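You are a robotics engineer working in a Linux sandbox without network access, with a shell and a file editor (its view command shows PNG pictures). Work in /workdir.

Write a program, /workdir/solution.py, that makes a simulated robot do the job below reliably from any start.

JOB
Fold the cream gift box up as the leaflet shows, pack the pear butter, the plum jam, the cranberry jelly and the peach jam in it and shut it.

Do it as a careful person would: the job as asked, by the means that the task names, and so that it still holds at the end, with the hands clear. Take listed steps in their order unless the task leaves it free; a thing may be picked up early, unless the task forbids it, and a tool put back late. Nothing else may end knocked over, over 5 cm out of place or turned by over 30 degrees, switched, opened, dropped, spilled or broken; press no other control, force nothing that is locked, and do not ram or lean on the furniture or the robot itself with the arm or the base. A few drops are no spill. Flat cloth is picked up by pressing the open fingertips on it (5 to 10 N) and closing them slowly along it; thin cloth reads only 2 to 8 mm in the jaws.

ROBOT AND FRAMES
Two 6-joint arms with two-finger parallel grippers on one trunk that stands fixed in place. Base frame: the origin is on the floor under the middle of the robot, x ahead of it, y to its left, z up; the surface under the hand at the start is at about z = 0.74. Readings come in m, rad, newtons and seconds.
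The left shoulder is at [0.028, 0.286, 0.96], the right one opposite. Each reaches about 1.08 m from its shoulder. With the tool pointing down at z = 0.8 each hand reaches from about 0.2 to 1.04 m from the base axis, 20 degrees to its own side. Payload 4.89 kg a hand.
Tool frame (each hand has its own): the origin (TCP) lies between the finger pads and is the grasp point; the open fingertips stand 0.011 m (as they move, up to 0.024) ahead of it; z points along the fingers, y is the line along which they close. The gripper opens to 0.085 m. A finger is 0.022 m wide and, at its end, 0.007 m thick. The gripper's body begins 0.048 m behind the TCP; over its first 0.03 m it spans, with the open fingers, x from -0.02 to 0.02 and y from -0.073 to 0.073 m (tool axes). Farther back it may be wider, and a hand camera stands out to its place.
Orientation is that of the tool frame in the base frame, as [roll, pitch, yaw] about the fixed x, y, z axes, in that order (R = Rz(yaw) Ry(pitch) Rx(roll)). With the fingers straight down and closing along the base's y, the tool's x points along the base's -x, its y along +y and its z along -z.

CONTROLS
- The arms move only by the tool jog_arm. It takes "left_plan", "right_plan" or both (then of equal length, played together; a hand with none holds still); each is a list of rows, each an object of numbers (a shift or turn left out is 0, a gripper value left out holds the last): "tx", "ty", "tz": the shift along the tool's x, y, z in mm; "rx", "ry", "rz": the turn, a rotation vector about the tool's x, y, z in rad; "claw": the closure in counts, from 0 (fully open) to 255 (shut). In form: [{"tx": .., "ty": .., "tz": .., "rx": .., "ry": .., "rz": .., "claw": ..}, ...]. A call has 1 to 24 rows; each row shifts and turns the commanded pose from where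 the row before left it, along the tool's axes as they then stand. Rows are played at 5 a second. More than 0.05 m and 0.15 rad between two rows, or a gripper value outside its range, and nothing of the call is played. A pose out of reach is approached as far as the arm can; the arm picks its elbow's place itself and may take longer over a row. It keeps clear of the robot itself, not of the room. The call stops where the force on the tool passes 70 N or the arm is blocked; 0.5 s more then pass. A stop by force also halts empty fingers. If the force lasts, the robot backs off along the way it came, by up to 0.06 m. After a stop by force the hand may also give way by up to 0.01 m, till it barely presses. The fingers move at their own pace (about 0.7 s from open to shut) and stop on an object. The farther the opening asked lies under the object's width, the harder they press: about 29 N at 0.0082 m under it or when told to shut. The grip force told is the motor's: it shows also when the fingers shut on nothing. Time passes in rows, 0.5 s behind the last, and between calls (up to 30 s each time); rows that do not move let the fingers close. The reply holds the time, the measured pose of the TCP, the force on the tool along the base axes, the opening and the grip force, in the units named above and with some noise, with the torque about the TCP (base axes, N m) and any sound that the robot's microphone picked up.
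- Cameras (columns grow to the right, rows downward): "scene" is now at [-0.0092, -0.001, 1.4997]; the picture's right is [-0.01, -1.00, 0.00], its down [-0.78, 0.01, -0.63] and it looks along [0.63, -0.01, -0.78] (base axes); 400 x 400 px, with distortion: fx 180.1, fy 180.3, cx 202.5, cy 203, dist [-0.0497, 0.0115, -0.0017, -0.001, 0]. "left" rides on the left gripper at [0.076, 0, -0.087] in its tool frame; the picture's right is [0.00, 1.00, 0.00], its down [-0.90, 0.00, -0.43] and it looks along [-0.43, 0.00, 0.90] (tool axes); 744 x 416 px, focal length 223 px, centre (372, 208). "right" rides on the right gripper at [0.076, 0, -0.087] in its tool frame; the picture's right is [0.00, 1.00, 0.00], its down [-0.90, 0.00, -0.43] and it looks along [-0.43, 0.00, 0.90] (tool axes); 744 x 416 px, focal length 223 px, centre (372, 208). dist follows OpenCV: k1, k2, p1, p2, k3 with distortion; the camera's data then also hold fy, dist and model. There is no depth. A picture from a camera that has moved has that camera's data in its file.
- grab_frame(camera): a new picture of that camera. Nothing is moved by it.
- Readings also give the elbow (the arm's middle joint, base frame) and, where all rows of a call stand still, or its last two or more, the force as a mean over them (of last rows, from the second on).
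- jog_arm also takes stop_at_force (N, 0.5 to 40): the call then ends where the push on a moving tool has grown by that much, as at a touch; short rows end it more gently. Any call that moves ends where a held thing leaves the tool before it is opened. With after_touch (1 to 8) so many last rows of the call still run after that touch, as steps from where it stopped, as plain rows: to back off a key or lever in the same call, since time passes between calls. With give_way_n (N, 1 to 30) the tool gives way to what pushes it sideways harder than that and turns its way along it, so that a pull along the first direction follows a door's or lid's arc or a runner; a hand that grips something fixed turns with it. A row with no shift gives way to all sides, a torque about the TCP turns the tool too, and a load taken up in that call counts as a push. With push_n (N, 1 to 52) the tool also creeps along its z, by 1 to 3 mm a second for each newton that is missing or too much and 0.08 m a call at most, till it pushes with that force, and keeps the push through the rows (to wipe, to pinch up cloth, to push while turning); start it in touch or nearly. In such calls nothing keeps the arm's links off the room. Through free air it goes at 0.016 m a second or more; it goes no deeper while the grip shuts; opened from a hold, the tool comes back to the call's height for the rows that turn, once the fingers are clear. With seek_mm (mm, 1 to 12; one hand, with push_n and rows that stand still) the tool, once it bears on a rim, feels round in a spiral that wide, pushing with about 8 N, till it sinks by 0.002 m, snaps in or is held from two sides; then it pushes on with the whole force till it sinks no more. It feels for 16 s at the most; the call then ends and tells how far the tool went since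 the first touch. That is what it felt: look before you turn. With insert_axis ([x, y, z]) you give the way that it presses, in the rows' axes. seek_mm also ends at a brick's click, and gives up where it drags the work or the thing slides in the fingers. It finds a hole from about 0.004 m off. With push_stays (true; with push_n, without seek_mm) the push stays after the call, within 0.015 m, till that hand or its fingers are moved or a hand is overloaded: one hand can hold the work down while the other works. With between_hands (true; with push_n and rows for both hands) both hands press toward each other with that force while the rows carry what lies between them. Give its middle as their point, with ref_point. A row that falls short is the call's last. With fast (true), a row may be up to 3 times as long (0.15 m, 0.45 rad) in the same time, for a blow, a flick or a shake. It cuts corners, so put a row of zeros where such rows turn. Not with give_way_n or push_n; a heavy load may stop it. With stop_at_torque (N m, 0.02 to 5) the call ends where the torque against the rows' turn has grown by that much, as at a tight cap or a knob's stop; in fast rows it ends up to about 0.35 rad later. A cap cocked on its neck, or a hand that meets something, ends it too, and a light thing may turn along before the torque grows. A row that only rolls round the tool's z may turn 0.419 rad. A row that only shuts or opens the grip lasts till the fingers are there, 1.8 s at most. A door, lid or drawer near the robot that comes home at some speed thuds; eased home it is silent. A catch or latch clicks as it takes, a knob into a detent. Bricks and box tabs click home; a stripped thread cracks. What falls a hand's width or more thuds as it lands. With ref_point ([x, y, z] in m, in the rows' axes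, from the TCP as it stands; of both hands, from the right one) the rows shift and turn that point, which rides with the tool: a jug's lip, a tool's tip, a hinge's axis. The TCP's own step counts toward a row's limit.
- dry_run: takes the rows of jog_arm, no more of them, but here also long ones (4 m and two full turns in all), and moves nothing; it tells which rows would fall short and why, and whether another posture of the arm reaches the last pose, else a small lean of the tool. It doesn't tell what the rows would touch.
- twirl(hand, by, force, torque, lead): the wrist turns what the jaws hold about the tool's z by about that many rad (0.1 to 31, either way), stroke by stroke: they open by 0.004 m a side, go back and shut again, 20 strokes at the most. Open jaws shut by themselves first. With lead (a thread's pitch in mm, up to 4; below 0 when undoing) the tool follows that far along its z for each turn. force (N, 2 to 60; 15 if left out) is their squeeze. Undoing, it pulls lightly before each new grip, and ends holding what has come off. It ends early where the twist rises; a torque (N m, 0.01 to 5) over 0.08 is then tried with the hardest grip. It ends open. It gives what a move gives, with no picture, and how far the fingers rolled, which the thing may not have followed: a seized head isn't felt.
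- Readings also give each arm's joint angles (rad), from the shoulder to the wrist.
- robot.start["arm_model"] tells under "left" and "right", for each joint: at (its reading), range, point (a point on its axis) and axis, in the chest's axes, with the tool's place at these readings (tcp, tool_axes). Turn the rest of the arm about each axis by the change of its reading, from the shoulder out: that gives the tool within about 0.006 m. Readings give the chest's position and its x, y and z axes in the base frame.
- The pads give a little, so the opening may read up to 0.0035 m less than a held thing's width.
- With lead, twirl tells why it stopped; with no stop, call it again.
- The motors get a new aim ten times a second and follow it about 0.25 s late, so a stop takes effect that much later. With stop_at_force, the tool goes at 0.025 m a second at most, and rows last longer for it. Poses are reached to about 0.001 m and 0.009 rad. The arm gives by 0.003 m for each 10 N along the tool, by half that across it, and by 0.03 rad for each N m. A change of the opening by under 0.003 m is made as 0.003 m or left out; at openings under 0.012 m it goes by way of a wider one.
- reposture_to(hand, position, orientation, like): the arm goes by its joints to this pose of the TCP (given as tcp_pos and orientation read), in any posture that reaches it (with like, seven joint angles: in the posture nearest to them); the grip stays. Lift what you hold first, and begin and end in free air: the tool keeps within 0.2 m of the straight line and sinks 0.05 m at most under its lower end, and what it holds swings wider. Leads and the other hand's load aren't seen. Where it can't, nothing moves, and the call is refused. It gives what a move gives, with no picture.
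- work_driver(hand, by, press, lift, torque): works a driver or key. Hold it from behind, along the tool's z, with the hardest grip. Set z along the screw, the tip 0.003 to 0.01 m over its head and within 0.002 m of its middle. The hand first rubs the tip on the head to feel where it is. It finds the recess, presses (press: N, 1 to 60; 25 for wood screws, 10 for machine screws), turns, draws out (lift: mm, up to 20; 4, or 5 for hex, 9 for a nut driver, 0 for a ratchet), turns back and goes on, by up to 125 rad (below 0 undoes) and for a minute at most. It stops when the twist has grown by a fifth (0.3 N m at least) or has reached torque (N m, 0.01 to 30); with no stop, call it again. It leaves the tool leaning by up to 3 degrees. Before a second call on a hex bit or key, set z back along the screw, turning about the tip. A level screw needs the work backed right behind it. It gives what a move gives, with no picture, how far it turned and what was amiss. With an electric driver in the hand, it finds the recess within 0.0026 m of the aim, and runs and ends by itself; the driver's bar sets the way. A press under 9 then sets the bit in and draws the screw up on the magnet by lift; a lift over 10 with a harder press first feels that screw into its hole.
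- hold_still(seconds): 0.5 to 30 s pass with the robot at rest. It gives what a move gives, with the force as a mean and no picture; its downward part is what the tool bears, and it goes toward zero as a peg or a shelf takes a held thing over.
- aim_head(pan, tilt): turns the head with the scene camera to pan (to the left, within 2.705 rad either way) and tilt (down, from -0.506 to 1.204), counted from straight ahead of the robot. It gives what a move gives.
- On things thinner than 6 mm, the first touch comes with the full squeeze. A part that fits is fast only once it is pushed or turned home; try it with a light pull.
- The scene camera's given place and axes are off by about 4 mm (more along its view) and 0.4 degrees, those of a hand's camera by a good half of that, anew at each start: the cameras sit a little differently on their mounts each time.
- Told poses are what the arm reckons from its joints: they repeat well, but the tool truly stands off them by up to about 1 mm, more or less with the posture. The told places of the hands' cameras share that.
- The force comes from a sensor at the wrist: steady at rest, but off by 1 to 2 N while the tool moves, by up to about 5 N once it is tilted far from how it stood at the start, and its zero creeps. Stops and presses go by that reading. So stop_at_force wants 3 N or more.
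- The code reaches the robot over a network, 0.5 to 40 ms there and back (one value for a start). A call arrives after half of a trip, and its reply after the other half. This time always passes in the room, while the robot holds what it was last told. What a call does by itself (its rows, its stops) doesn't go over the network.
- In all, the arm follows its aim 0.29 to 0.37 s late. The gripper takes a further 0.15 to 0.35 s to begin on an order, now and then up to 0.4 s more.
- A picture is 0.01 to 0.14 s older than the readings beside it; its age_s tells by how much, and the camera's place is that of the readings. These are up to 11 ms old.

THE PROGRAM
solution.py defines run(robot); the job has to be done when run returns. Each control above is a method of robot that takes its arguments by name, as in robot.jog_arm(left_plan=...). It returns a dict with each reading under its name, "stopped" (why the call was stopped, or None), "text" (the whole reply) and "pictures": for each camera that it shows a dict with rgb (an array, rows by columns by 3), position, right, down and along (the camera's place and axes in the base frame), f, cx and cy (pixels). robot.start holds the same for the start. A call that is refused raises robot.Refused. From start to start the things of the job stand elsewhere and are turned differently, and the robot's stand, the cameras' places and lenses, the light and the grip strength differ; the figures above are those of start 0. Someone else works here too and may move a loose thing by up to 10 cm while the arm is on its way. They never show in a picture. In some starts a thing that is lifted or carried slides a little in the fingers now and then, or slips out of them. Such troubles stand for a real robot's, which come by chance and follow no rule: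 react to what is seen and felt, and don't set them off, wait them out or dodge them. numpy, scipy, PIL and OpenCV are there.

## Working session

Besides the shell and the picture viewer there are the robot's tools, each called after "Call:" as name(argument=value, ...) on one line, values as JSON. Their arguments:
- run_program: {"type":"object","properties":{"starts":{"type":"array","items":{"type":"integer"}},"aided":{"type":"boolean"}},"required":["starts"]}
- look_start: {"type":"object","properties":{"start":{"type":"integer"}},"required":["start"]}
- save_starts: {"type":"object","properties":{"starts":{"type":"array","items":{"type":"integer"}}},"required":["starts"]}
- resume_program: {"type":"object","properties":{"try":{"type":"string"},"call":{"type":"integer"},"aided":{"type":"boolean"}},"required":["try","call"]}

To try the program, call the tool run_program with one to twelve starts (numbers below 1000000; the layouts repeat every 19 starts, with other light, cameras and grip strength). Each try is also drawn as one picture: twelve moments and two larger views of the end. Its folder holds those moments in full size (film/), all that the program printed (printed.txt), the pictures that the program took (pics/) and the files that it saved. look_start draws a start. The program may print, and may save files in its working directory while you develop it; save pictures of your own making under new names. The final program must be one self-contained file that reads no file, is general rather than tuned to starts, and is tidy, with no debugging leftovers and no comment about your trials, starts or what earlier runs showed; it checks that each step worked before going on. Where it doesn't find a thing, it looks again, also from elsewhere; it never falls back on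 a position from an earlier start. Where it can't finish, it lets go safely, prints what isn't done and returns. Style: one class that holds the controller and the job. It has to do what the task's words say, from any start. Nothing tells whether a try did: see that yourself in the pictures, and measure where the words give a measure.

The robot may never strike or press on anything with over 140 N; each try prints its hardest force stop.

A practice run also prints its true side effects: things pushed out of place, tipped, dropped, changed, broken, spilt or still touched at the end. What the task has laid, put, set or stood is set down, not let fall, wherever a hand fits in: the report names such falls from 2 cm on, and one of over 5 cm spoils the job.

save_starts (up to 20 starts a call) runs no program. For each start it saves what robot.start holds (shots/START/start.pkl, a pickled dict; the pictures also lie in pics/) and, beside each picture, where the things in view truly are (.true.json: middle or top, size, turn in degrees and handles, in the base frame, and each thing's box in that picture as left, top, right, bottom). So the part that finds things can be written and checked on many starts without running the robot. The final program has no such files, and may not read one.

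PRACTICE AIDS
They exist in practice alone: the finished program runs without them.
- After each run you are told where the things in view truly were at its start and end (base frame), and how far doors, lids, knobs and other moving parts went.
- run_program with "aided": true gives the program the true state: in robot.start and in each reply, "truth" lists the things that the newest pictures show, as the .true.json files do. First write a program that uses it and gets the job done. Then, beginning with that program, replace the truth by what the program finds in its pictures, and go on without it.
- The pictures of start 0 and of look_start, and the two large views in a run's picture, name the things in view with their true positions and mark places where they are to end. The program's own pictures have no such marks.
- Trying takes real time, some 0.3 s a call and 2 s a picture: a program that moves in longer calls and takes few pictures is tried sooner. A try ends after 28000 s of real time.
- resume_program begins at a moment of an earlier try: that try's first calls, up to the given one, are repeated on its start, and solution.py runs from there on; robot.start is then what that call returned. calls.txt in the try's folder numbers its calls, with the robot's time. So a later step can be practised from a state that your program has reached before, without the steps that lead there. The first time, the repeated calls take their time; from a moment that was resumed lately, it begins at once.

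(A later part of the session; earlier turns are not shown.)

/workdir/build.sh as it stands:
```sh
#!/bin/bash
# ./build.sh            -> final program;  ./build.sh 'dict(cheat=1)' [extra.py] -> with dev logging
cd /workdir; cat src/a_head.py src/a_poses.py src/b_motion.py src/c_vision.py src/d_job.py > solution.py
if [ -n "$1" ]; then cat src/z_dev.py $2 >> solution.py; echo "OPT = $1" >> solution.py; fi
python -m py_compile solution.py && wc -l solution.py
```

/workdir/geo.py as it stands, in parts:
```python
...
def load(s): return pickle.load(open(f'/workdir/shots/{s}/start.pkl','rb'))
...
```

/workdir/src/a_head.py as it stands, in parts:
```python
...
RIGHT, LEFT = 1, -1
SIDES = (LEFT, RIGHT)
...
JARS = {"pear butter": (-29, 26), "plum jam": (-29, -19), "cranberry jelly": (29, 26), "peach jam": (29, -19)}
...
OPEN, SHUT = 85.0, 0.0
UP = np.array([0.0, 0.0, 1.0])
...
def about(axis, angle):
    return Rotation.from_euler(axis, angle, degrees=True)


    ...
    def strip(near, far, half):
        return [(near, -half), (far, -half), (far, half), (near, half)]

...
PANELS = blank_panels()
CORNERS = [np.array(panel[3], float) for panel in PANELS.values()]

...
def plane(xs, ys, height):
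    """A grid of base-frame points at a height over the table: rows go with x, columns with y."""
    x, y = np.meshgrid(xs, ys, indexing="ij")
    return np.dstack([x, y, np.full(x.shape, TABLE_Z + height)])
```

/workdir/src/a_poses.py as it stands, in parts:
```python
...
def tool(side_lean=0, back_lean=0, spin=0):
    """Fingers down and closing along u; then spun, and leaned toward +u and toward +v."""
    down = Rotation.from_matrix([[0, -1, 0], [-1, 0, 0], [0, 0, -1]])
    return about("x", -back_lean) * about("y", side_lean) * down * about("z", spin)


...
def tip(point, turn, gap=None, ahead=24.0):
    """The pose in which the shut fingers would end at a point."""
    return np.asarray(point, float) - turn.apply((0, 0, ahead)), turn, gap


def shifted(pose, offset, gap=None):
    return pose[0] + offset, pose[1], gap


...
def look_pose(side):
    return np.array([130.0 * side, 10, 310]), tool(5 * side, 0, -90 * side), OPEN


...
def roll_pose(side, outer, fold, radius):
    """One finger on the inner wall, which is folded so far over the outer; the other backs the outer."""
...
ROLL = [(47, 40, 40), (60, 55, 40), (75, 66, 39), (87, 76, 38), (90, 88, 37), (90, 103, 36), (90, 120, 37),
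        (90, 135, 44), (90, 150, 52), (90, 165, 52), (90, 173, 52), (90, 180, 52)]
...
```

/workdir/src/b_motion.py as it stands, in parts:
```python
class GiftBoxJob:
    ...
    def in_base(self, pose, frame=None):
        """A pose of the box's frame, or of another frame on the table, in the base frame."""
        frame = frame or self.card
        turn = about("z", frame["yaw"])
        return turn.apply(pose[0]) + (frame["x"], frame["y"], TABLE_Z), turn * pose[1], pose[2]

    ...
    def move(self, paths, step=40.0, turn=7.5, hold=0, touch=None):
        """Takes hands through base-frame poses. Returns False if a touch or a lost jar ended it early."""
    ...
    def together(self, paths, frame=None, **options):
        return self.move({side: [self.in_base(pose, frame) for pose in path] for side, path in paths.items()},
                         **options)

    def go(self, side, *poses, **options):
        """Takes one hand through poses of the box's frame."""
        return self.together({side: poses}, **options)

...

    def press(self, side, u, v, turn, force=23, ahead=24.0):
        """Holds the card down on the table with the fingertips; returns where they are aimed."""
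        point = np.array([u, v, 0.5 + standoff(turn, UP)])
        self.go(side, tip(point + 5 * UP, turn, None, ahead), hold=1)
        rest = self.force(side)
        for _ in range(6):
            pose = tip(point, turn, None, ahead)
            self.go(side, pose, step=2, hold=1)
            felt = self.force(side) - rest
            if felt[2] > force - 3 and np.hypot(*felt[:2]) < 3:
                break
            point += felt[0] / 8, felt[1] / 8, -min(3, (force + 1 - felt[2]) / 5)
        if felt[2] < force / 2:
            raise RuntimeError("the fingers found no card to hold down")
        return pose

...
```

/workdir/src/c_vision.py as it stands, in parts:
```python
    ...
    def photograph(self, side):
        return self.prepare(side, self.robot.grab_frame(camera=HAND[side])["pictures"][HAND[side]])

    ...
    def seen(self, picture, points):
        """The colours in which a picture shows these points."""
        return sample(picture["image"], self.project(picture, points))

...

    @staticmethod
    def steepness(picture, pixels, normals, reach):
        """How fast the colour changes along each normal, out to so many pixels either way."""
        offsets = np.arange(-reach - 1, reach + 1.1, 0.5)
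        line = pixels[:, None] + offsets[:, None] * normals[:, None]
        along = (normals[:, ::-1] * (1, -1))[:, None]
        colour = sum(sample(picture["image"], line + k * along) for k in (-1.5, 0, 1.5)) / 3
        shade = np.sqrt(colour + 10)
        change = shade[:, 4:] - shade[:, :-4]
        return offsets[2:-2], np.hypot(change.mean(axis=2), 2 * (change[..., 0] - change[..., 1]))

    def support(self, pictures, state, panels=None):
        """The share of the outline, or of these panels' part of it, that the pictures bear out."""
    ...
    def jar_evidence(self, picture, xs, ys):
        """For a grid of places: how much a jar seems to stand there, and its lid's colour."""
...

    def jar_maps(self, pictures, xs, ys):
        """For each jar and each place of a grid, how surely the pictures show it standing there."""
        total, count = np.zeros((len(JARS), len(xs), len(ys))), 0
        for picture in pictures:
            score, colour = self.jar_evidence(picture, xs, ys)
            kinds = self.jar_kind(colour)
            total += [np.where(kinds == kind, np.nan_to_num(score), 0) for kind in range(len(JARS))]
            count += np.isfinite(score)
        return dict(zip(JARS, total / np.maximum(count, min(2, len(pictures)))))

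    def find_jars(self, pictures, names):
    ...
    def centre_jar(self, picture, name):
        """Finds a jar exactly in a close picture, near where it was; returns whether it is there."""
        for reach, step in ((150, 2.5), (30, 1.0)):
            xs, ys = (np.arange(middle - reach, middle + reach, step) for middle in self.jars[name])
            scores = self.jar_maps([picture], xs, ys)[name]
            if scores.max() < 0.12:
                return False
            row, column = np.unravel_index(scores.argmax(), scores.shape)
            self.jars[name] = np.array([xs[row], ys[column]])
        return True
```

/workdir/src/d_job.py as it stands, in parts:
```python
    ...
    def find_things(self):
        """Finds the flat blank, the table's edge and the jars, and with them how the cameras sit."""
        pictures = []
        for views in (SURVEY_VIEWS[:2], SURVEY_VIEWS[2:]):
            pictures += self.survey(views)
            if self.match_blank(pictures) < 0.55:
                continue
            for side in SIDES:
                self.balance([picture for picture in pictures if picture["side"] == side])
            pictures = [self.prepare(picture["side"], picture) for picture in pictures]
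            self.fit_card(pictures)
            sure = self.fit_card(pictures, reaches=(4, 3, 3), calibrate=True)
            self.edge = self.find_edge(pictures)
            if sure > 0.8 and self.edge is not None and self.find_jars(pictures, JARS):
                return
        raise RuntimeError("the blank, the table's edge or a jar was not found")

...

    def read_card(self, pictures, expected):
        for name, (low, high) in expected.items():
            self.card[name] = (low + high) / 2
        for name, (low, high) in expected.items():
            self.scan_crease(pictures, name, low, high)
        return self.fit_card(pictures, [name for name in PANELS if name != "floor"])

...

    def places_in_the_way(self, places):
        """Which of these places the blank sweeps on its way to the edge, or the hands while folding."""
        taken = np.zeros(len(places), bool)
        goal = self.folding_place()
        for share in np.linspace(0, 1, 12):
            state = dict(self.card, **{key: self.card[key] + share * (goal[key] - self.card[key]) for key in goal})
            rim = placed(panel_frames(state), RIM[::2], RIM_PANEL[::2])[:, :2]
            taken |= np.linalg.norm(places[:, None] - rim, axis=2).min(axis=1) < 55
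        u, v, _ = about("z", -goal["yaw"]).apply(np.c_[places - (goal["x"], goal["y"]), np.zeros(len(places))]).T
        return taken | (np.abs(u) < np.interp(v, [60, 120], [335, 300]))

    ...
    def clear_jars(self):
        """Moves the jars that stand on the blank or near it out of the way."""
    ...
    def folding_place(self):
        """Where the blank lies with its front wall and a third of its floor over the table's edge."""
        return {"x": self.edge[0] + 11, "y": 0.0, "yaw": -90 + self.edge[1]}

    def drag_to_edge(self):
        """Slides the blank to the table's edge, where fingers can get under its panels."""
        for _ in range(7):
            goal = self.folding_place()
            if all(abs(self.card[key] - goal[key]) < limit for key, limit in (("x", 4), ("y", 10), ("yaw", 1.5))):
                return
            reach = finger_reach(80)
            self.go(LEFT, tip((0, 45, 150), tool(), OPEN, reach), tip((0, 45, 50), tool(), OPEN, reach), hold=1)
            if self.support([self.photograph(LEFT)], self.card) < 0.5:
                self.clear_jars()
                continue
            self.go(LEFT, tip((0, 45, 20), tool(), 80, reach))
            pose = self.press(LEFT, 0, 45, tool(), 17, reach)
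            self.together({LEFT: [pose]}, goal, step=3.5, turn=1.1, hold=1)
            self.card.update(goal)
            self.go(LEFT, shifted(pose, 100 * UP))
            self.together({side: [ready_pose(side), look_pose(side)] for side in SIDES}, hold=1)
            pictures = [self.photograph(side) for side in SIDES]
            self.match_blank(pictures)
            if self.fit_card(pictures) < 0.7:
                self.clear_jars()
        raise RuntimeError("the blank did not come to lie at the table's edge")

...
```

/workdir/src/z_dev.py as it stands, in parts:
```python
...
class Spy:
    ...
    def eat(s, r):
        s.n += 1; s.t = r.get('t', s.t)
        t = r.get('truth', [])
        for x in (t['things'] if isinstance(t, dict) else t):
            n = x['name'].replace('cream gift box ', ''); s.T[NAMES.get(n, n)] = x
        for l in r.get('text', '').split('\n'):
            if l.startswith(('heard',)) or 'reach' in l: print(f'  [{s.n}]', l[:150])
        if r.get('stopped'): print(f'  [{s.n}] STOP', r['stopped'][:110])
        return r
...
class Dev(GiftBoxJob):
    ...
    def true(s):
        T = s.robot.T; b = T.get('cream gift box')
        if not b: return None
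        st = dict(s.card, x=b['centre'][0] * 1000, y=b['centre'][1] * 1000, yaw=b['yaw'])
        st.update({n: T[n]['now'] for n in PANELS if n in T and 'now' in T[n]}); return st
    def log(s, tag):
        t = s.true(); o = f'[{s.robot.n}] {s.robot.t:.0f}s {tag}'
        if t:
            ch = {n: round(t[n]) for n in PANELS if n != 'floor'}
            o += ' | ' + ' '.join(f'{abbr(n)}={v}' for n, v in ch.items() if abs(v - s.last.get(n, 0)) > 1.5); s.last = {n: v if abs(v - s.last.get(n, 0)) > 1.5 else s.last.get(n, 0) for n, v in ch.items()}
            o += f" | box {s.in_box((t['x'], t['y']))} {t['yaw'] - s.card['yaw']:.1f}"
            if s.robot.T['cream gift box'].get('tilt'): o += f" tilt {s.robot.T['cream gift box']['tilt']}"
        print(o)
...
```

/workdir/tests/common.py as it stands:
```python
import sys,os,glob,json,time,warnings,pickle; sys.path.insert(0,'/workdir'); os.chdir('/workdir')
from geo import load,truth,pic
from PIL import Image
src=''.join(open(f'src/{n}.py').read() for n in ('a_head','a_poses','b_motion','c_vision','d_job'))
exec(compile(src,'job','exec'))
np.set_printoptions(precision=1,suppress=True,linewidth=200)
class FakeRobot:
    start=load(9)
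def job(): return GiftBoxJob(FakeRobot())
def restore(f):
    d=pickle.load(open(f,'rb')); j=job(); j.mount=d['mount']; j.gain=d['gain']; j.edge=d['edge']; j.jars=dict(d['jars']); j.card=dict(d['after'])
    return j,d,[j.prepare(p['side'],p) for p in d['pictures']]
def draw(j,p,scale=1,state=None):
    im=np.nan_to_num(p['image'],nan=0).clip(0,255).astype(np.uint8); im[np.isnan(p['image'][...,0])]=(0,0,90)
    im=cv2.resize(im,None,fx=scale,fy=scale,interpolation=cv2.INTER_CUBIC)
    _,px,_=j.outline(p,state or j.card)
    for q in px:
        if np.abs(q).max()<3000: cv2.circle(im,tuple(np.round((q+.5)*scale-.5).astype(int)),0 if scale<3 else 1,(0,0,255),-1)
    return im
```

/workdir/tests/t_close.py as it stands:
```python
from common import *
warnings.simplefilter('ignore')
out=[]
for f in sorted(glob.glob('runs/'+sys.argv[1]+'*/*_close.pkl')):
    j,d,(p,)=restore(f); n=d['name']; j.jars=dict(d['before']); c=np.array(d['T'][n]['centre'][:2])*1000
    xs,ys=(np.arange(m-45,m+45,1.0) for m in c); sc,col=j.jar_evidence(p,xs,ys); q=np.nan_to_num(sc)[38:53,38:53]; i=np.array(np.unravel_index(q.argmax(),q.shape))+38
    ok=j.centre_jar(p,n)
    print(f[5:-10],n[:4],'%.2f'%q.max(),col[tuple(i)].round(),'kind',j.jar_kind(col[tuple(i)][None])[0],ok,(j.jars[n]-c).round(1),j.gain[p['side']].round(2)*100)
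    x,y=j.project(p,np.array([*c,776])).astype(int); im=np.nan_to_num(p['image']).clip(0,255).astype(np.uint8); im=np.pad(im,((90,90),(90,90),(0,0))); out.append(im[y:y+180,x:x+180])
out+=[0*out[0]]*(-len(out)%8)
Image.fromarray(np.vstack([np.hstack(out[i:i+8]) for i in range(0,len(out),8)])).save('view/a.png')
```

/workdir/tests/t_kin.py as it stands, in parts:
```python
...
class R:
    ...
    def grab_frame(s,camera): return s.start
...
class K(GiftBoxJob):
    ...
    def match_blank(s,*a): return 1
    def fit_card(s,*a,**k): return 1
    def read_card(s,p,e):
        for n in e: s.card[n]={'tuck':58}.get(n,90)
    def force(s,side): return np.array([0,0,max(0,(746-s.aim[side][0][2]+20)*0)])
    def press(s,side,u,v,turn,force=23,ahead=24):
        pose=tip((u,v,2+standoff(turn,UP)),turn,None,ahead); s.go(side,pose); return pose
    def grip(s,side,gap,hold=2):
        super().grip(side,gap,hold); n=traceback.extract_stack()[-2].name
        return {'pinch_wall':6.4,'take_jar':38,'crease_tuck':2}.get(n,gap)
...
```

View /workdir/view/a.png

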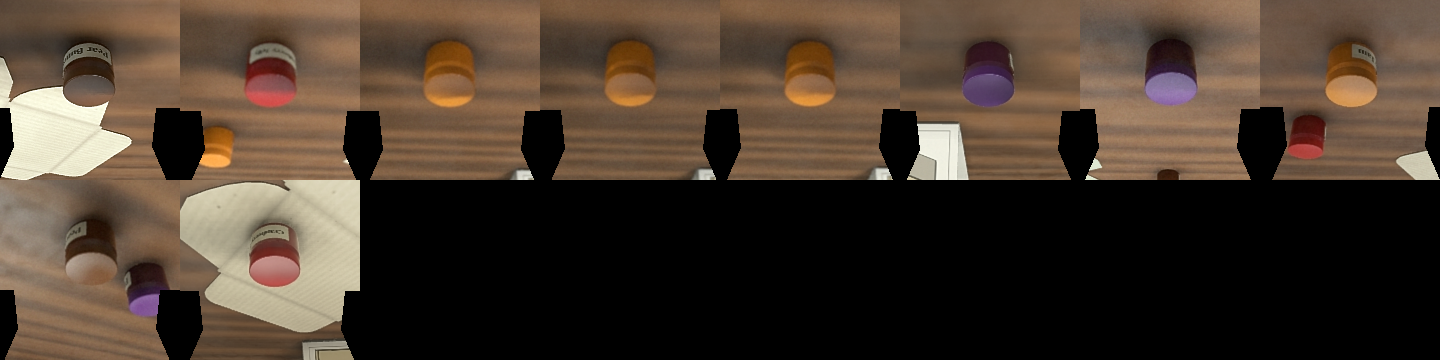

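```bash
cd /workdir; cat > ed.py <<'E'
import re
def sub(f,a,b):
    s=open('/workdir/src/'+f+'.py').read(); assert s.count(a)==1,(f,s.count(a),a[:60]); open('/workdir/src/'+f+'.py','w').write(s.replace(a,b))
def method(f,name,new):
    """replace a method or function (with its decorator) by new text"""
    s=open('/workdir/src/'+f+'.py').read()
    m=re.search(r'^( *)(@staticmethod\n *)?def '+name+r'\(',s,re.M); ind=m.group(1)
    body=s.index('\n',s.index(':\n',m.end())+0)
    e=re.search(r'\n\n+(?= {0,%d}\S)'%len(ind),s[body:]); end=body+e.start()+1 if e else len(s)
    if not new: end=body+e.end() if e else end
    open('/workdir/src/'+f+'.py','w').write(s[:m.start()]+(new.strip('\n')+'\n' if new else '')+s[end:])
E
python - <<'E'
from ed import *
method('c_vision','jar_kind','''
    @staticmethod
    def lid_likeness(colour):
        """How much a colour is like that of each jar's lid: brown, purple, red and orange."""
        red, green, blue = np.moveaxis(np.maximum(np.nan_to_num(colour), 1), -1, 0)
        yellowish = green - blue > 0.22 * (red - blue)
        warm = (red > 1.08 * green) & (red > blue) & yellowish
        return np.array([warm * np.clip((130 - red + blue) / 40, 0, 1),
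                         (blue > 1.12 * green) & (blue > 0.85 * red),
                         (red > 1.25 * green) & (red > 1.25 * blue) & ~yellowish,
                         warm * np.clip((red - blue - 50) / 50, 0, 1)])
''')
method('c_vision','jar_maps','''
    def jar_maps(self, pictures, xs, ys):
        """For each jar and each place of a grid, how surely the pictures show it standing there."""
        total, count = 0, 0
        for picture in pictures:
            score, colour = self.jar_evidence(picture, xs, ys)
            total += np.nan_to_num(score) * self.lid_likeness(colour)
            count += np.isfinite(score)
        return dict(zip(JARS, total / np.maximum(count, min(2, len(pictures)))))
''')
method('c_vision','find_jars','''
    def find_jars(self, pictures):
        """Finds the jars anywhere on the table, the brown one last; returns whether all were seen."""
        xs, ys = np.arange(self.edge[0] - 5, 1080, 3.0), np.arange(-660, 660, 3.0)
        places = plane(xs, ys, 0)[..., :2]
        free, sure = np.ones(places.shape[:2]), True
        for name, scores in reversed(self.jar_maps(pictures, xs, ys).items()):
            sure &= (scores * free).max() > 0.1
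            self.jars[name] = places.reshape(-1, 2)[(scores * free).argmax()]
            free *= np.linalg.norm(places - self.jars[name], axis=2) > 35
        return sure
''')
sub('c_vision','''            scores = self.jar_maps([picture], xs, ys)[name]
''','''            scores = self.jar_maps([picture], xs, ys)[name]
            for other in self.jars.keys() - {name}:
                scores *= np.linalg.norm(plane(xs, ys, 0)[..., :2] - self.jars[other], axis=2) > 33
''')
s=open('src/d_job.py').read().replace(', JARS)',')'); open('src/d_job.py','w').write(s)
sub('d_job','np.interp(v, [60, 120], [335, 300])','np.interp(v, [0, 40, 80], [360, 305, 275])')
sub('d_job','''        for share in np.linspace(0, 1, 12):
            state = dict(self.card, **{key: self.card[key] + share * (goal[key] - self.card[key]) for key in goal})
            rim''','''        for state in self.states_toward(goal):
            rim''')
sub('d_job','''    def places_in_the_way(''','''    def states_toward(self, goal):
        """The card on its way to another place, turning as it goes."""
        return [dict(self.card, **{key: self.card[key] + share * (goal[key] - self.card[key]) for key in goal})
                for share in np.linspace(0, 1, 12)]

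    def places_in_the_way(''')
method('d_job','drag_to_edge','''
    def drag(self, goal):
        """Slides the flat blank to another place, with one hand pressing on each side panel."""
        turns = {side: about("z", 15 * side + (goal["yaw"] - self.card["yaw"]) / 2) * tool(0, -25) for side in SIDES}
        self.together({side: [tip((140 * side, 25, w), turns[side], SHUT) for w in (110, 25)] for side in SIDES})
        poses = {side: self.press(side, 140 * side, 25, turns[side], 15) for side in SIDES}
        self.move({side: [self.in_base(poses[side], state) for state in self.states_toward(goal)] for side in SIDES},
                  step=4, hold=1)
        self.card.update(goal)
        self.together({side: [shifted(poses[side], 40 * UP), look_pose(side)] for side in SIDES}, hold=1)

    def drag_to_edge(self):
        """Brings the blank to the table's edge, where fingers can get under its panels."""
        goal = self.folding_place()
        self.drag(dict(goal, x=goal["x"] + 80))
        for _ in range(5):
            pictures = [self.photograph(side) for side in SIDES]
            self.match_blank(pictures)
            if self.read_card(pictures, {}, ()) < 0.7:
                self.clear_jars()
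            if all(abs(self.card[key] - goal[key]) < limit for key, limit in (("x", 4), ("y", 12), ("yaw", 1.5))):
                return
            self.drag(goal)
        raise RuntimeError("the blank did not come to lie at the table's edge")
''')
sub('d_job','def read_card(self, pictures, expected):','def read_card(self, pictures, expected, creases=CREASES):')
sub('d_job','[name for name in PANELS if name != "floor"]','creases')
sub('a_head','CORNERS = [np.array','CREASES = list(PANELS)[1:]\nCORNERS = [np.array')
sub('b_motion','def press(self, side, u, v, turn, force=23, ahead=24.0):','def press(self, side, u, v, turn, force=23):')
sub('b_motion','tip(point + 5 * UP, turn, None, ahead)','tip(point + 5 * UP, turn)')
sub('b_motion','tip(point, turn, None, ahead)','tip(point, turn)')
sub('z_dev',"if r.get('stopped'): print(f'  [{s.n}] STOP', r['stopped'][:110])","if r.get('stopped') and 'as was asked' not in r['stopped']: print(f'  [{s.n}] STOP', r['stopped'][:80])")
E
sed -i "s/'kind',j.jar_kind(col\[tuple(i)\]\[None\])\[0\]/j.lid_likeness(col[tuple(i)])/" tests/t_close.py
cat > tests/t_jars.py <<'E'
from common import *
warnings.simplefilter('ignore')
for f in sorted(glob.glob('runs/'+sys.argv[1]+'*/*_jars.pkl'))[::int(sys.argv[2]) if len(sys.argv)>2 else 1]:
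    j,d,P=restore(f); t=time.time(); ok=j.find_jars(P); t=time.time()-t
    xs, ys = np.arange(j.edge[0] - 5, 1080, 3.0), np.arange(-660, 660, 3.0); pl=plane(xs,ys,0)[...,:2]; M=j.jar_maps(P,xs,ys); o=''
    far=np.all([np.linalg.norm(pl-np.array(d['T'][n]['centre'][:2])*1000,axis=2)>35 for n in JARS],axis=0)
    for n in JARS:
        c=np.array(d['T'][n]['centre'][:2])*1000; o+=f" | {n[:4]} {M[n][np.linalg.norm(pl-c,axis=2)<8].max():.2f}/{M[n][far].max():.2f} e{np.linalg.norm(j.jars[n]-c):.0f}"
    print(f[5:-9],ok,o,'%.1fs'%t)
E
cd tests; python t_close.py 034; python t_jars.py 034 3; sed -i 's/def read_card(s,p,e):/def read_card(s,p,e,*a):/; s/def press(s,side,u,v,turn,force=23,ahead=24)/def press(s,side,u,v,turn,force=23)/; s/turn,None,ahead)/turn)/' t_kin.py; python t_kin.py | grep -v "fold_\|let_go"
```

```text
034_start10/009 pear 0.32 [112.  93.  79.] [1. 0. 0. 0.] True [ 0.5 -2. ] [102. 106. 113.]
034_start10/021 cran 0.35 [171.  85.  81.] [0. 0. 1. 0.] True [ 2.  -1.5] [113. 117. 124.]
034_start10/033 peac 0.35 [158. 108.  64.] [0.9 0.  0.  0.9] True [ 1.  -2.5] [113. 117. 124.]
034_start10/043 peac 0.40 [152. 104.  61.] [1.  0.  0.  0.8] True [ 1.  -1.5] [105. 110. 116.]
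034_start10/053 peac 0.39 [165. 112.  64.] [0.7 0.  0.  1. ] True [ 1.5 -2. ] [107. 112. 118.]
034_start2/009 plum 0.38 [ 89.  66. 101.] [0. 1. 0. 0.] True [ 0.  -2.5] [115. 115. 115.]
034_start6/009 plum 0.38 [140. 115. 157.] [0. 1. 0. 0.] True [0. 0.] [88. 91. 94.]
034_start6/021 peac 0.47 [194. 142.  94.] [0.7 0.  0.  1. ] True [1.5 0. ] [89. 93. 97.]
034_start8/009 pear 0.31 [136. 106.  83.] [1.  0.  0.  0.1] True [ 0.5 -1.5] [104. 107. 106.]
034_start8/021 cran 0.41 [179. 117. 108.] [0. 0. 1. 0.] True [2.  3.5] [88. 89. 87.]
034_start10/006 True  | pear 0.26/0.09 e2 | plum 0.42/0.00 e3 | cran 0.28/0.00 e2 | peac 0.49/0.03 e2 0.4s
034_start10/068 True  | pear 0.28/0.09 e2 | plum 0.41/0.00 e4 | cran 0.26/0.00 e4 | peac 0.51/0.04 e4 0.4s
034_start10/095 True  | pear 0.28/0.09 e2 | plum 0.41/0.00 e3 | cran 0.28/0.00 e4 | peac 0.51/0.04 e4 0.4s
034_start10/122 True  | pear 0.27/0.09 e2 | plum 0.42/0.00 e4 | cran 0.27/0.00 e4 | peac 0.51/0.04 e4 0.4s
034_start2/024 True  | pear 0.24/0.07 e3 | plum 0.42/0.00 e4 | cran 0.40/0.00 e1 | peac 0.51/0.03 e3 0.4s
034_start8/006 True  | pear 0.33/0.16 e3 | plum 0.43/0.00 e3 | cran 0.22/0.00 e1 | peac 0.54/0.04 e3 0.4sTraceback (most recent call last):
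  File "/workdir/tests/t_kin.py", line 50, in <module>
    J.run(); print(rb.rows/5,'s',J.jars)
    ~~~~~^^
  File "job", line 1092, in run
  File "job", line 854, in drag_to_edge
TypeError: '<' not supported between instances of 'NoneType' and 'float'
```

```bash
cd /workdir/tests; sed -i "s/        for n in e: s.card\[n\]={'tuck':58}.get(n,90)/&\n        return 1/" t_kin.py; python t_kin.py | grep -v "fold_\|let_go"; cd ..; ./build.sh 'dict(cheat=1)'
```

```text
The box is folded, packed and shut.
593.2 s {'pear butter': array([726.,  29.]), 'plum jam': array([681.,  29.]), 'cranberry jelly': array([726., -29.]), 'peach jam': array([681., -29.])}
1176 solution.py
```

Call:
run_program(starts=[10,6,2], aided=true)

```text
start 10: the program ran to its end; ended at 811 s after 368 calls; force stops 0; side effects: none; picture: runs/035_start10/film.png
truly, at the start (base frame, m): cream gift box middle [0.745, 0.062, 0.741], turned -28.0 degrees; pear butter middle [0.665, 0.287, 0.758], turned -72.0 degrees; cream gift box inside top [0.747, 0.065, 0.742], turned -28.0 degrees; plum jam middle [0.78, 0.411, 0.758], turned -122.0 degrees; cranberry jelly middle [0.706, -0.196, 0.758], turned -115.0 degrees; peach jam middle [0.832, -0.261, 0.758], turned 88.0 degrees; cream gift box left inner wall middle [0.575, 0.153, 0.741], turned to -0.0 degrees (shut 90.0, open 0.0); cream gift box left back ear middle [0.681, 0.193, 0.741], turned to 0.0 degrees (shut 90.0, open 0.0); cream gift box left wall top middle [0.604, 0.137, 0.741], turned to -0.0 degrees (shut 90.0, open 0.0); cream gift box left lid wing middle [0.73, 0.268, 0.741], turned to 0.0 degrees (shut 90.0, open 0.0); cream gift box left outer wall middle [0.633, 0.122, 0.741], turned to -0.0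 degrees (shut 90.0, open 0.0); cream gift box left front ear middle [0.601, 0.042, 0.741], turned to -0.0 degrees (shut 90.0, open 0.0); cream gift box back wall middle [0.786, 0.139, 0.741], turned to -0.0 degrees (shut 90.0, open 0.0); cream gift box lid middle [0.827, 0.214, 0.741], turned to -0.0 degrees (shut 90.0, open 0.0); cream gift box front wall middle [0.704, -0.015, 0.741], turned to 0.0 degrees (shut 90.0, open 0.0); cream gift box tuck flap middle [0.866, 0.287, 0.741], turned to -0.0 degrees (shut 90.0, open 0.0)
truly, at the end (base frame, m): cream gift box left wall top middle [0.695, 0.102, 0.803], turned to 87.7 degrees (shut 90.0, open 0.0); cream gift box right wall top middle [0.706, -0.085, 0.803], turned to 89.2 degrees (shut 90.0, open 0.0); cream gift box left outer wall middle [0.695, 0.104, 0.772], turned to 89.6 degrees (shut 90.0, open 0.0); cream gift box left lid wing middle [0.695, 0.096, 0.778], turned to 89.0 degrees (shut 90.0, open 0.0); cream gift box right outer wall middle [0.706, -0.088, 0.772], turned to 89.6 degrees (shut 90.0, open 0.0); cream gift box right lid wing middle [0.705, -0.08, 0.778], turned to 88.3 degrees (shut 90.0, open 0.0); cream gift box left inner wall middle [0.696, 0.099, 0.773], turned to 91.6 degrees (shut 90.0, open 0.0); cream gift box right inner wall middle [0.706, -0.083, 0.773], turned to 90.8 degrees (shut 90.0, open 0.0); cream gift box lid middle [0.701, 0.008, 0.801], turned to 90.9 degrees (shut 90.0, open 0.0); cream gift box front wall middle [0.645, 0.005, 0.772], turned to 89.2 degrees (shut 90.0, open 0.0); cream gift box tuck flap middle [0.647, 0.005, 0.771], turned to 88.7 degrees (shut 90.0, open 0.0); cream gift box back wall middle [0.756, 0.011, 0.772], turned to 91.2 degrees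 (shut 90.0, open 0.0)
truly, parts that move: cream gift box left inner wall turns from 90 (shut) to 0 (open) degrees: -0 at the start, -0 to 101.7 on the way, 91.6 at the end; cream gift box left back ear turns from 90 (shut) to 0 (open) degrees: 0 at the start, -27.6 to 150.9 on the way, 89.5 at the end; cream gift box left wall top turns from 90 (shut) to 0 (open) degrees: -0 at the start, -0.9 to 104 on the way, 87.7 at the end; cream gift box left lid wing turns from 90 (shut) to 0 (open) degrees: 0 at the start, -1.1 to 94 on the way, 89 at the end; cream gift box left outer wall turns from 90 (shut) to 0 (open) degrees: -0 at the start, -0.1 to 90.4 on the way, 89.6 at the end; cream gift box left front ear turns from 90 (shut) to 0 (open) degrees: -0 at the start, -24.4 to 153 on the way, 89.5 at the end; cream gift box back wall turns from 90 (shut) to 0 (open) degrees: -0 at the start, -0.9 to 152.3 on the way, 91.2 at the end; cream gift box lid turns from 90 (shut) to 0 (open) degrees: -0 at the start, -27.4 to 90.9 on the way, 90.9 at the end
<fold_ears (1,) |  | box [-1.8  1.3] 0.3
[181] 389s <crease_wall_top (1,) | rwt=52 | box [-1.8  1.3] 0.3
[198] 427s <square_walls (1,) | F=89 B=91 rbe=89 row=45 rwt=49 | box [-1.8  1.3] 0.3
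  [201] STOP stopped in row 22 (right hand): the held thing left the tool; the commanded pose
  [207] heard: click, click
[212] 462s LOOK 0.77 0s err B-8 L+5 T-7 rfe-7 rbe-16 rwt-16 riw-7 rw-10 lbe+6 low+9 lwt-14 liw-3 lw-11 | rfe=90 row=90 rwt=88 riw=91 | box [-0.3  2. ] 0.1
[213] 465s <fold_side (1,) |  | box [-0.3  2. ] 0.1
[219] 483s <fold_ear (-1, 1) | lbe=151 | box [-0.3  2. ] 0.1
[223] 495s <fold_ear (-1, -1) | lfe=153 lbe=86 | box [-0.3  2. ] 0.1
[228] 503s LOOK 0.92 1s err rfe+8 rbe-3 rwt+70 riw-45 lfe-63 lbe+3 low+10 lwt-16 liw-3 |  | box [0.9 1.8] -0.0
[229] 507s <fold_ears (-1,) | lfe=87 | box [0.9 1.8] -0.0
[242] 536s <crease_wall_top (-1,) | B=88 lwt=51 | box [-0.2 -0.2] 1.0
  [250] STOP stopped in row 24 (left hand): the held thing left the tool; the commanded pose 
  [252] heard: click, click
[259] 582s LOOK 0.87 0s err rfe+8 rbe+9 rwt-15 riw-10 lfe+87 lbe-5 lwt+14 | lfe=90 lbe=90 low=90 lwt=88 liw=92 | box [-0.7  0.1] 0.1
[260] 586s <fold_side (-1,) |  | box [-0.7  0.1] 0.1
[268] 600s LOOK 0.92 0s err L-4 rfe+8 rbe+9 rwt-14 riw-8 lfe-4 lbe+13 lwt-16 |  | box [-0.6  0. ] 0.2
[269] 604s <slide_onto_table  |  | box [-0.6  0. ] 0.2
  [272] close True pear [639. 318.] e[ 2. -2.]
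[283] 628s <put_jar_in ('pear butter',) |  | box [-0.6  0. ] 0.2
  [286] close True plum [781. 410.] e[ 1. -1.]
[297] 653s <put_jar_in ('plum jam',) |  | box [-0.6  0. ] 0.2
  [300] close True cran [ 712. -294.] e[ 1.5 -1. ]
[311] 676s <put_jar_in ('cranberry jelly',) |  | box [-0.6  0. ] 0.2
  [314] close True peac [ 832. -296.] e[ 0.  -1.5]
[325] 699s <put_jar_in ('peach jam',) |  | box [-0.6  0. ] 0.2
[328] 703s LOOK 0.88 0s err L+4 rfe+5 rwt-44 rw+4 lfe+6 lbe-14 lwt+7 liw+29 |  | box [-3.6  0.6] 0.1
[329] 706s jars True edge 567,-0.25 peac [679. -27.] e[-4. -3.] cran [724. -27.] e[-3. -3.] plum [676.  30.] e[-3. -3.] pear [718.  33.] e[-5. -2.] |  | box [0. 0.] 0.0
[343] 738s LOOK 0.92 1s err rfe+6 rwt-53 riw+19 lfe+5 lbe+7 lwt+10 liw+23 | B=90 L=-2 T=59 | box [-3.5  0.3] 0.1
[344] 741s <crease_tuck  |  | box [0. 0.] 0.0
[348] 757s <fold_wings  | rw=90 lw=91 | box [-0.9  2. ] -1.0
[367] 808s LOOK 0.95 1s err T-11 rfe-7 riw+5 rw+3 lfe+18 lbe+11 low+10 | L=91 T=89 rw=88 lw=89 | box [-0.2 -0.6] -0.1
[368] 812s <shut_lid  |  | box [-0.2 -0.6] -0.1
The box is folded, packed and shut.

start 6: the program ran to its end; ended at 492 s after 202 calls; force stops 0; side effects: none; picture: runs/035_start6/film.png
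truly, at the start (base frame, m): cream gift box middle [0.748, 0.066, 0.741], turned -151.0 degrees; pear butter middle [0.855, 0.331, 0.758], turned 129.0 degrees; cream gift box inside top [0.75, 0.063, 0.742], turned -151.0 degrees; plum jam middle [0.587, 0.333, 0.758], turned 100.0 degrees; cranberry jelly middle [0.71, -0.33, 0.758], turned 113.0 degrees; peach jam middle [0.608, -0.28, 0.758], turned -167.0 degrees; cream gift box front wall middle [0.706, 0.142, 0.741], turned to 0.0 degrees (shut 90.0, open 0.0); cream gift box right front ear middle [0.603, 0.083, 0.741], turned to -0.0 degrees (shut 90.0, open 0.0); cream gift box left front ear middle [0.81, 0.198, 0.741], turned to -0.0 degrees (shut 90.0, open 0.0); cream gift box right outer wall middle [0.637, 0.004, 0.741], turned to -0.0 degrees (shut 90.0, open 0.0); cream gift box right wall top middle [0.608, -0.012, 0.741], turned to 0.0 degrees (shut 90.0, open 0.0); cream gift box left outer wall middle [0.859, 0.128, 0.741], turned to -0.0 degrees (shut 90.0, open 0.0); cream gift box right inner wall middle [0.579, -0.028, 0.741], turned to 0.0 degrees (shut 90.0, open 0.0); cream gift box left wall top middle [0.888, 0.144, 0.741], turned to 0.0 degrees (shut 90.0, open 0.0); cream gift box right back ear middle [0.687, -0.066, 0.741], turned to 0.0 degrees (shut 90.0, open 0.0); cream gift box back wall middle [0.791, -0.01, 0.741], turned to -0.0 degrees (shut 90.0, open 0.0)
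truly, at the end (base frame, m): cream gift box middle [0.533, 0.006, 0.741], turned -88.0 degrees; pear butter middle [0.855, 0.331, 0.758], turned 129.0 degrees; cream gift box inside top [0.537, 0.006, 0.742], turned -88.0 degrees; plum jam middle [0.587, 0.333, 0.758], turned 100.0 degrees; cranberry jelly middle [0.71, -0.33, 0.758], turned 113.0 degrees; peach jam middle [0.608, -0.28, 0.758], turned -167.0 degrees; cream gift box right lid wing middle [0.592, -0.103, 0.859], turned to 0.0 degrees (shut 90.0, open 0.0); cream gift box left lid wing middle [0.585, 0.118, 0.859], turned to 0.0 degrees (shut 90.0, open 0.0); cream gift box left inner wall middle [0.53, 0.115, 0.81], turned to 36.9 degrees (shut 90.0, open 0.0); cream gift box left wall top middle [0.529, 0.141, 0.791], turned to 58.8 degrees (shut 90.0, open 0.0); cream gift box right wall top middle [0.536, -0.088, 0.803], turned to 89.3 degrees (shut 90.0, open 0.0); cream gift box right outer wall middle [0.536, -0.09, 0.772], turned to 89.6 degrees (shut 90.0, open 0.0); cream gift box left outer wall middle [0.53, 0.122, 0.765], turned to 49.5 degrees (shut 90.0, open 0.0); cream gift box right inner wall middle [0.536, -0.086, 0.773], turned to 91.1 degrees (shut 90.0, open 0.0); cream gift box left front ear middle [0.498, 0.1, 0.771], turned to 85.9 degrees (shut 90.0, open 0.0); cream gift box left back ear middle [0.561, 0.101, 0.77], turned to 89.1 degrees (shut 90.0, open 0.0)
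truly, parts that move: cream gift box front wall turns from 90 (shut) to 0 (open) degrees: 0 at the start, 0 to 150 on the way, 88.3 at the end; cream gift box right front ear turns from 90 (shut) to 0 (open) degrees: -0 at the start, -27.7 to 151.2 on the way, 89.5 at the end; cream gift box left front ear turns from 90 (shut) to 0 (open) degrees: -0 at the start, -27.7 to 147.5 on the way, 85.9 at the end; cream gift box right outer wall turns from 90 (shut) to 0 (open) degrees: -0 at the start, -0.1 to 90.4 on the way, 89.6 at the end; cream gift box right wall top turns from 90 (shut) to 0 (open) degrees: 0 at the start, 0 to 103.4 on the way, 89.3 at the end; cream gift box left outer wall turns from 90 (shut) to 0 (open) degrees: -0 at the start, -0.1 to 90.4 on the way, 49.5 at the end; cream gift box right inner wall turns from 90 (shut) to 0 (open) degrees: 0 at the start, 0 to 107.1 on the way, 91.1 at the end; cream gift box left wall top turns from 90 (shut) to 0 (open) degrees: 0 at the start, -0.9 to 103.7 on the way, 58.8 at the end
  [6] match 0.92 748 64 -150
[6] 5s jars True edge 520,0.0 peac [ 608. -279.] e[0. 1.] cran [ 710. -330.] e[0. 0.] plum [587. 333.] e[0. 0.] pear [854. 330.] e[-1. -1.] |  | box [0.2 0.7] -0.2
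  [24] match 0.93 622 10 -96
[24] 43s LOOK 0.98 0s err  |  | box [-0.1  0.1] 0.3
  [39] match 0.94 532 -2 -90
[39] 69s LOOK 0.98 0s err  |  | box [-0.1  0.7] 0.0
[39] 69s <drag_to_edge  |  | box [-0.1  0.7] 0.0
[68] 154s LOOK 0.82 1s err B+6 rbe+12 row+5 rwt-7 lbe+12 low+4 lwt-5 | B=91 rbe=-13 lbe=-13 | box [-0.6  0.5] 0.4
[69] 158s <fold_back_wall  |  | box [-0.6  0.5] 0.4
[86] 220s LOOK 0.94 1s err rbe+22 row+4 rwt-7 low+5 lwt-10 | F=90 rfe=-13 lfe=-13 | box [-0.6  0.4] -0.5
[87] 224s <fold_front_wall  |  | box [-0.6  0.4] -0.5
[99] 248s <fold_ear (1, 1) | B=83 rbe=87 | box [0.4 0.3] -0.5
[103] 260s <fold_ear (1, -1) | F=85 rfe=86 | box [-0.6  0.4] -0.5
[107] 266s LOOK 0.85 1s err L+21 T-17 row+5 rwt-8 rw-11 low+6 lwt-12 lw-8 |  | box [-0.5  0.2] -0.5
[108] 270s <fold_ears (1,) |  | box [-0.5  0.2] -0.5
[120] 298s <crease_wall_top (1,) | rwt=54 | box [-0.5  0.2] -0.5
[137] 337s <square_walls (1,) | F=90 B=92 rfe=89 row=47 rwt=51 | box [-0.5  0.2] -0.5
  [140] STOP stopped in row 18 (right hand): the held thing left the tool; the commanded pose
  [146] heard: click, click
[151] 371s LOOK 0.77 0s err B-16 L+15 rfe-15 rbe+4 rwt-5 riw+36 rw+11 lbe+16 low+8 lwt-14 lw-6 | F=88 B=90 rbe=90 row=90 rwt=89 riw=90 | box [ 1.3 -0.3] -0.5
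[152] 374s <fold_side (1,) |  | box [ 1.3 -0.3] -0.5
[158] 392s <fold_ear (-1, 1) | lbe=156 | box [-0.7 -0.3] 0.5
[162] 404s <fold_ear (-1, -1) | lfe=147 lbe=89 | box [ 0.3 -0.3] 0.5
[167] 412s LOOK 0.93 1s err rfe+8 row+5 rwt+69 riw-40 lfe-63 low+7 lwt-13 |  | box [ 0.8 -0.1] 0.2
[168] 416s <fold_ears (-1,) | lfe=84 | box [ 0.8 -0.1] 0.2
[181] 444s <crease_wall_top (-1,) | lwt=50 | box [ 0.8 -0.1] 0.2
[201] 489s LOOK 0.84 0s err rfe+6 row+5 rwt+67 riw+15 lfe+89 lbe-8 low-14 liw+47 | lfe=86 low=89 lwt=59 liw=37 | box [-0.3 -1.6] 0.0
[202] 492s <fold_side (-1,) | low=50 | box [-0.3 -1.6] 0.0
Stopped: the tabs of the left wall did not click into their slots. Not done: lock the left wall; slide the box back from the edge; pack the jars; fold the tuck flap; fold the wings; shut the lid.

start 2: the program ran to its end; ended at 526 s after 225 calls; force stops 0; side effects: none; picture: runs/035_start2/film.png
truly, at the start (base frame, m): cream gift box middle [0.747, -0.149, 0.741], turned -69.0 degrees; pear butter middle [0.764, 0.345, 0.758], turned 136.0 degrees; cream gift box inside top [0.751, -0.147, 0.742], turned -69.0 degrees; plum jam middle [0.977, 0.115, 0.758], turned 137.0 degrees; cranberry jelly middle [0.637, -0.413, 0.758], turned -81.0 degrees; peach jam middle [0.764, -0.446, 0.758], turned -71.0 degrees; cream gift box right front ear middle [0.709, -0.289, 0.741], turned to -0.0 degrees (shut 90.0, open 0.0); cream gift box right inner wall middle [0.815, -0.33, 0.741], turned to 0.0 degrees (shut 90.0, open 0.0); cream gift box right wall top middle [0.803, -0.299, 0.741], turned to 0.0 degrees (shut 90.0, open 0.0); cream gift box right outer wall middle [0.792, -0.268, 0.741], turned to -0.0 degrees (shut 90.0, open 0.0); cream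 gift box left inner wall middle [0.679, 0.032, 0.741], turned to 0.0 degrees (shut 90.0, open 0.0); cream gift box front wall middle [0.666, -0.179, 0.741], turned to 0.0 degrees (shut 90.0, open 0.0); cream gift box left wall top middle [0.691, 0.001, 0.741], turned to 0.0 degrees (shut 90.0, open 0.0); cream gift box left front ear middle [0.626, -0.068, 0.741], turned to -0.0 degrees (shut 90.0, open 0.0); cream gift box left outer wall middle [0.702, -0.03, 0.741], turned to -0.0 degrees (shut 90.0, open 0.0); cream gift box right back ear middle [0.869, -0.229, 0.741], turned to 0.0 degrees (shut 90.0, open 0.0)
truly, at the end (base frame, m): cream gift box middle [0.579, 0.008, 0.741], turned -88.0 degrees; cream gift box inside top [0.583, 0.008, 0.742], turned -88.0 degrees; plum jam middle [0.91, 0.305, 0.758], turned 137.0 degrees; cranberry jelly middle [0.637, -0.413, 0.758], turned -81.0 degrees; peach jam middle [0.764, -0.446, 0.758], turned -71.0 degrees; cream gift box right lid wing middle [0.638, -0.101, 0.859], turned to -0.0 degrees (shut 90.0, open 0.0); cream gift box left lid wing middle [0.631, 0.121, 0.859], turned to -0.6 degrees (shut 90.0, open 0.0); cream gift box left inner wall middle [0.575, 0.117, 0.811], turned to 34.5 degrees (shut 90.0, open 0.0); cream gift box left wall top middle [0.574, 0.142, 0.791], turned to 59.5 degrees (shut 90.0, open 0.0); cream gift box right wall top middle [0.582, -0.086, 0.803], turned to 89.5 degrees (shut 90.0, open 0.0); cream gift box right front ear middle [0.55, -0.087, 0.771], turned to 89.5 degrees (shut 90.0, open 0.0); cream gift box left outer wall middle [0.575, 0.124, 0.765], turned to 50.5 degrees (shut 90.0, open 0.0); cream gift box right outer wall middle [0.582, -0.088, 0.772], turned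 to 89.6 degrees (shut 90.0, open 0.0); cream gift box left front ear middle [0.543, 0.102, 0.771], turned to 87.0 degrees (shut 90.0, open 0.0); cream gift box right inner wall middle [0.582, -0.083, 0.773], turned to 90.9 degrees (shut 90.0, open 0.0); cream gift box left back ear middle [0.607, 0.103, 0.77], turned to 87.7 degrees (shut 90.0, open 0.0)
truly, parts that move: cream gift box right front ear turns from 90 (shut) to 0 (open) degrees: -0 at the start, -24.8 to 151.8 on the way, 89.5 at the end; cream gift box right inner wall turns from 90 (shut) to 0 (open) degrees: 0 at the start, 0 to 94.7 on the way, 90.9 at the end; cream gift box right wall top turns from 90 (shut) to 0 (open) degrees: 0 at the start, 0 to 103.3 on the way, 89.5 at the end; cream gift box right outer wall turns from 90 (shut) to 0 (open) degrees: -0 at the start, -0.1 to 90.4 on the way, 89.6 at the end; cream gift box left inner wall turns from 90 (shut) to 0 (open) degrees: 0 at the start, 0 to 64.1 on the way, 34.5 at the end; cream gift box front wall turns from 90 (shut) to 0 (open) degrees: 0 at the start, 0 to 147.9 on the way, 88.3 at the end; cream gift box left wall top turns from 90 (shut) to 0 (open) degrees: 0 at the start, -1 to 103 on the way, 59.5 at the end; cream gift box left front ear turns from 90 (shut) to 0 (open) degrees: -0 at the start, -24.8 to 152.5 on the way, 87 at the end
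976. 114.] e[-1. -1.] pear [763. 342.] e[-1. -3.] |  | box [-1.1 -0.3] 0.3
  [9] close True plum [977. 114.] e[ 0.  -1.5]
[18] 28s <park_jar ('plum jam',) |  | box [-1.1 -0.3] 0.3
  [24] match 0.91 748 -152 -69
[24] 36s jars True edge 569,0.0 peac [ 765. -444.] e[1. 2.] cran [ 639. -411.] e[2. 2.] plum [909. 306.] e[-1.  1.] pear [762. 342.] e[-2. -3.] |  | box [-0.7 -0.1] 0.2
  [41] match 0.86 664 -8 -90
[41] 68s LOOK 0.98 0s err  |  | box [-0.8  0.3] -0.5
  [59] match 0.88 580 -2 -90
[59] 97s LOOK 0.98 0s err  |  | box [-0.3  0.9] -0.6
[59] 97s <drag_to_edge  |  | box [-0.3  0.9] -0.6
[88] 182s LOOK 0.83 1s err B+8 L-5 rbe+11 row+5 rwt-7 lbe+10 lwt-3 lw-3 | B=91 rbe=-13 lbe=-13 | box [0.1 0.3] -0.4
[89] 186s <fold_back_wall  |  | box [0.1 0.3] -0.4
[106] 246s LOOK 0.93 1s err rfe-6 row+4 rwt-9 lfe-5 low+3 lwt-6 | F=88 B=89 rfe=-11 lfe=-11 | box [ 0.4 -0. ] -0.5
[107] 250s <fold_front_wall  |  | box [ 0.4 -0. ] -0.5
[119] 274s <fold_ear (1, 1) | B=84 rbe=85 | box [ 0.4 -0. ] -0.5
[123] 287s <fold_ear (1, -1) | F=83 rfe=87 | box [ 0.4 -0. ] -0.5
[127] 294s LOOK 0.87 1s err L+3 T+18 row+3 rwt-7 low+3 lwt-7 |  | box [-0.6 -0.3] -0.5
[128] 298s <fold_ears (1,) |  | box [-0.6 -0.3] -0.5
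[141] 327s <crease_wall_top (1,) | rwt=53 | box [-0.6 -0.3] -0.5
[158] 367s <square_walls (1,) | F=89 B=92 rbe=89 row=46 rwt=50 | box [-0.6 -0.3] -0.5
  [162] STOP stopped in row 8 (right hand): the held thing left the tool; the commanded pose 
  [163] STOP stopped in row 1 (right hand): the held thing left the tool; the commanded pose 
  [169] heard: click, click
[174] 403s LOOK 0.81 0s err B-11 L+10 T-13 rbe-16 rwt+71 riw-39 rw-7 lfe-5 lbe+10 low+9 lwt-17 lw-10 | B=90 rfe=90 row=90 rwt=89 riw=90 | box [1.7 0.9] 0.3
[175] 406s <fold_side (1,) |  | box [1.7 0.9] 0.3
[181] 425s <fold_ear (-1, 1) | lbe=152 | box [-0.3  0.9] 0.3
[185] 437s <fold_ear (-1, -1) | lfe=152 lbe=87 | box [-0.3  0.9] 0.3
[190] 444s LOOK 0.90 1s err rfe+7 rbe+6 rwt+16 riw+22 lfe-65 low+6 lwt-9 |  | box [0.4 0.5] 0.1
[191] 448s <fold_ears (-1,) | lfe=87 | box [0.4 0.5] 0.1
[204] 478s <crease_wall_top (-1,) | lwt=51 | box [ 1.4 -1.5] 0.1
[224] 522s LOOK 0.85 0s err rfe+12 rbe+11 rwt+17 riw-13 lfe+80 low-15 liw+56 | low=89 lwt=60 liw=34 | box [-1.9 -0.7] 0.1
[225] 526s <fold_side (-1,) | low=50 | box [-1.9 -0.7] 0.1
Stopped: the tabs of the left wall did not click into their slots. Not done: lock the left wall; slide the box back from the edge; pack the jars; fold the tuck flap; fold the wings; shut the lid.
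```

```bash
cd /workdir
sed -n 204,222p runs/035_start2/calls.txt | tr '\n' ';'; ls runs/035_start2
cat > exp/r1.py <<'E'

def setup(j, **creases):
    t = j.true(); j.card.update(t); j.edge = (568, 0) if t['x'] > 555 else (520, 0)
def main(j):
    setup(j); j.card.update(x=579.9, y=6.6, yaw=-88.1); side = LEFT
    j.photograph(RIGHT); j.log('start')
    for stage in ROLL:
        j.go(side, roll_pose(side, *stage), step=5, turn=2.3); j.photograph(RIGHT); j.robot.grab_frame(camera='left'); j.log(f'  {stage}')
    j.grip(side, SHUT, 5); j.photograph(RIGHT); j.log('shut')
E
python - <<'E'
import pickle
d=pickle.load(open('/workdir/runs/035_start2/190_look.pkl','rb')); print({k:round(float(d['after'][k]),1) for k in ('x','y','yaw')},{k:d['true'][k] for k in ('x','y','yaw','front','back','left front ear','left back ear')})
E
```

```text
204 477.5 s jog_arm;205 478.9 s jog_arm;206 481.3 s jog_arm;207 486.7 s jog_arm;208 487.9 s jog_arm;209 489.6 s jog_arm;210 490.8 s jog_arm;211 496.2 s jog_arm;212 502.2 s jog_arm;213 504.4 s jog_arm;214 506.2 s jog_arm;215 508.5 s jog_arm;216 509.7 s jog_arm;217 511.3 s jog_arm;218 513.3 s jog_arm;219 514.4 s jog_arm;220 516.6 s jog_arm;221 517.6 s jog_arm;222 522.0 s jog_arm;006_jars.pkl
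009_close.pkl
024_jars.pkl
041_look.pkl
059_look.pkl
088_look.pkl
106_look.pkl
127_look.pkl
174_look.pkl
190_look.pkl
224_look.pkl
calls.txt
film
film.png
pics
printed.txt
solution.py
{'x': 580.5, 'y': 8.4, 'yaw': -88.1} {'x': 581.0, 'y': 8.0, 'yaw': -88.0, 'front': 88.1, 'back': 90.5, 'left front ear': 152.4, 'left back ear': 87.0}
```

```bash
cd /workdir; sed -i 's/x=579.9, y=6.6/x=580.5, y=8.4/; s/ j.robot.grab_frame(camera=.left.);//' exp/r1.py; ./build.sh 'dict(verbose=1,main=main)' exp/r1.py
```

```text
1185 solution.py
```

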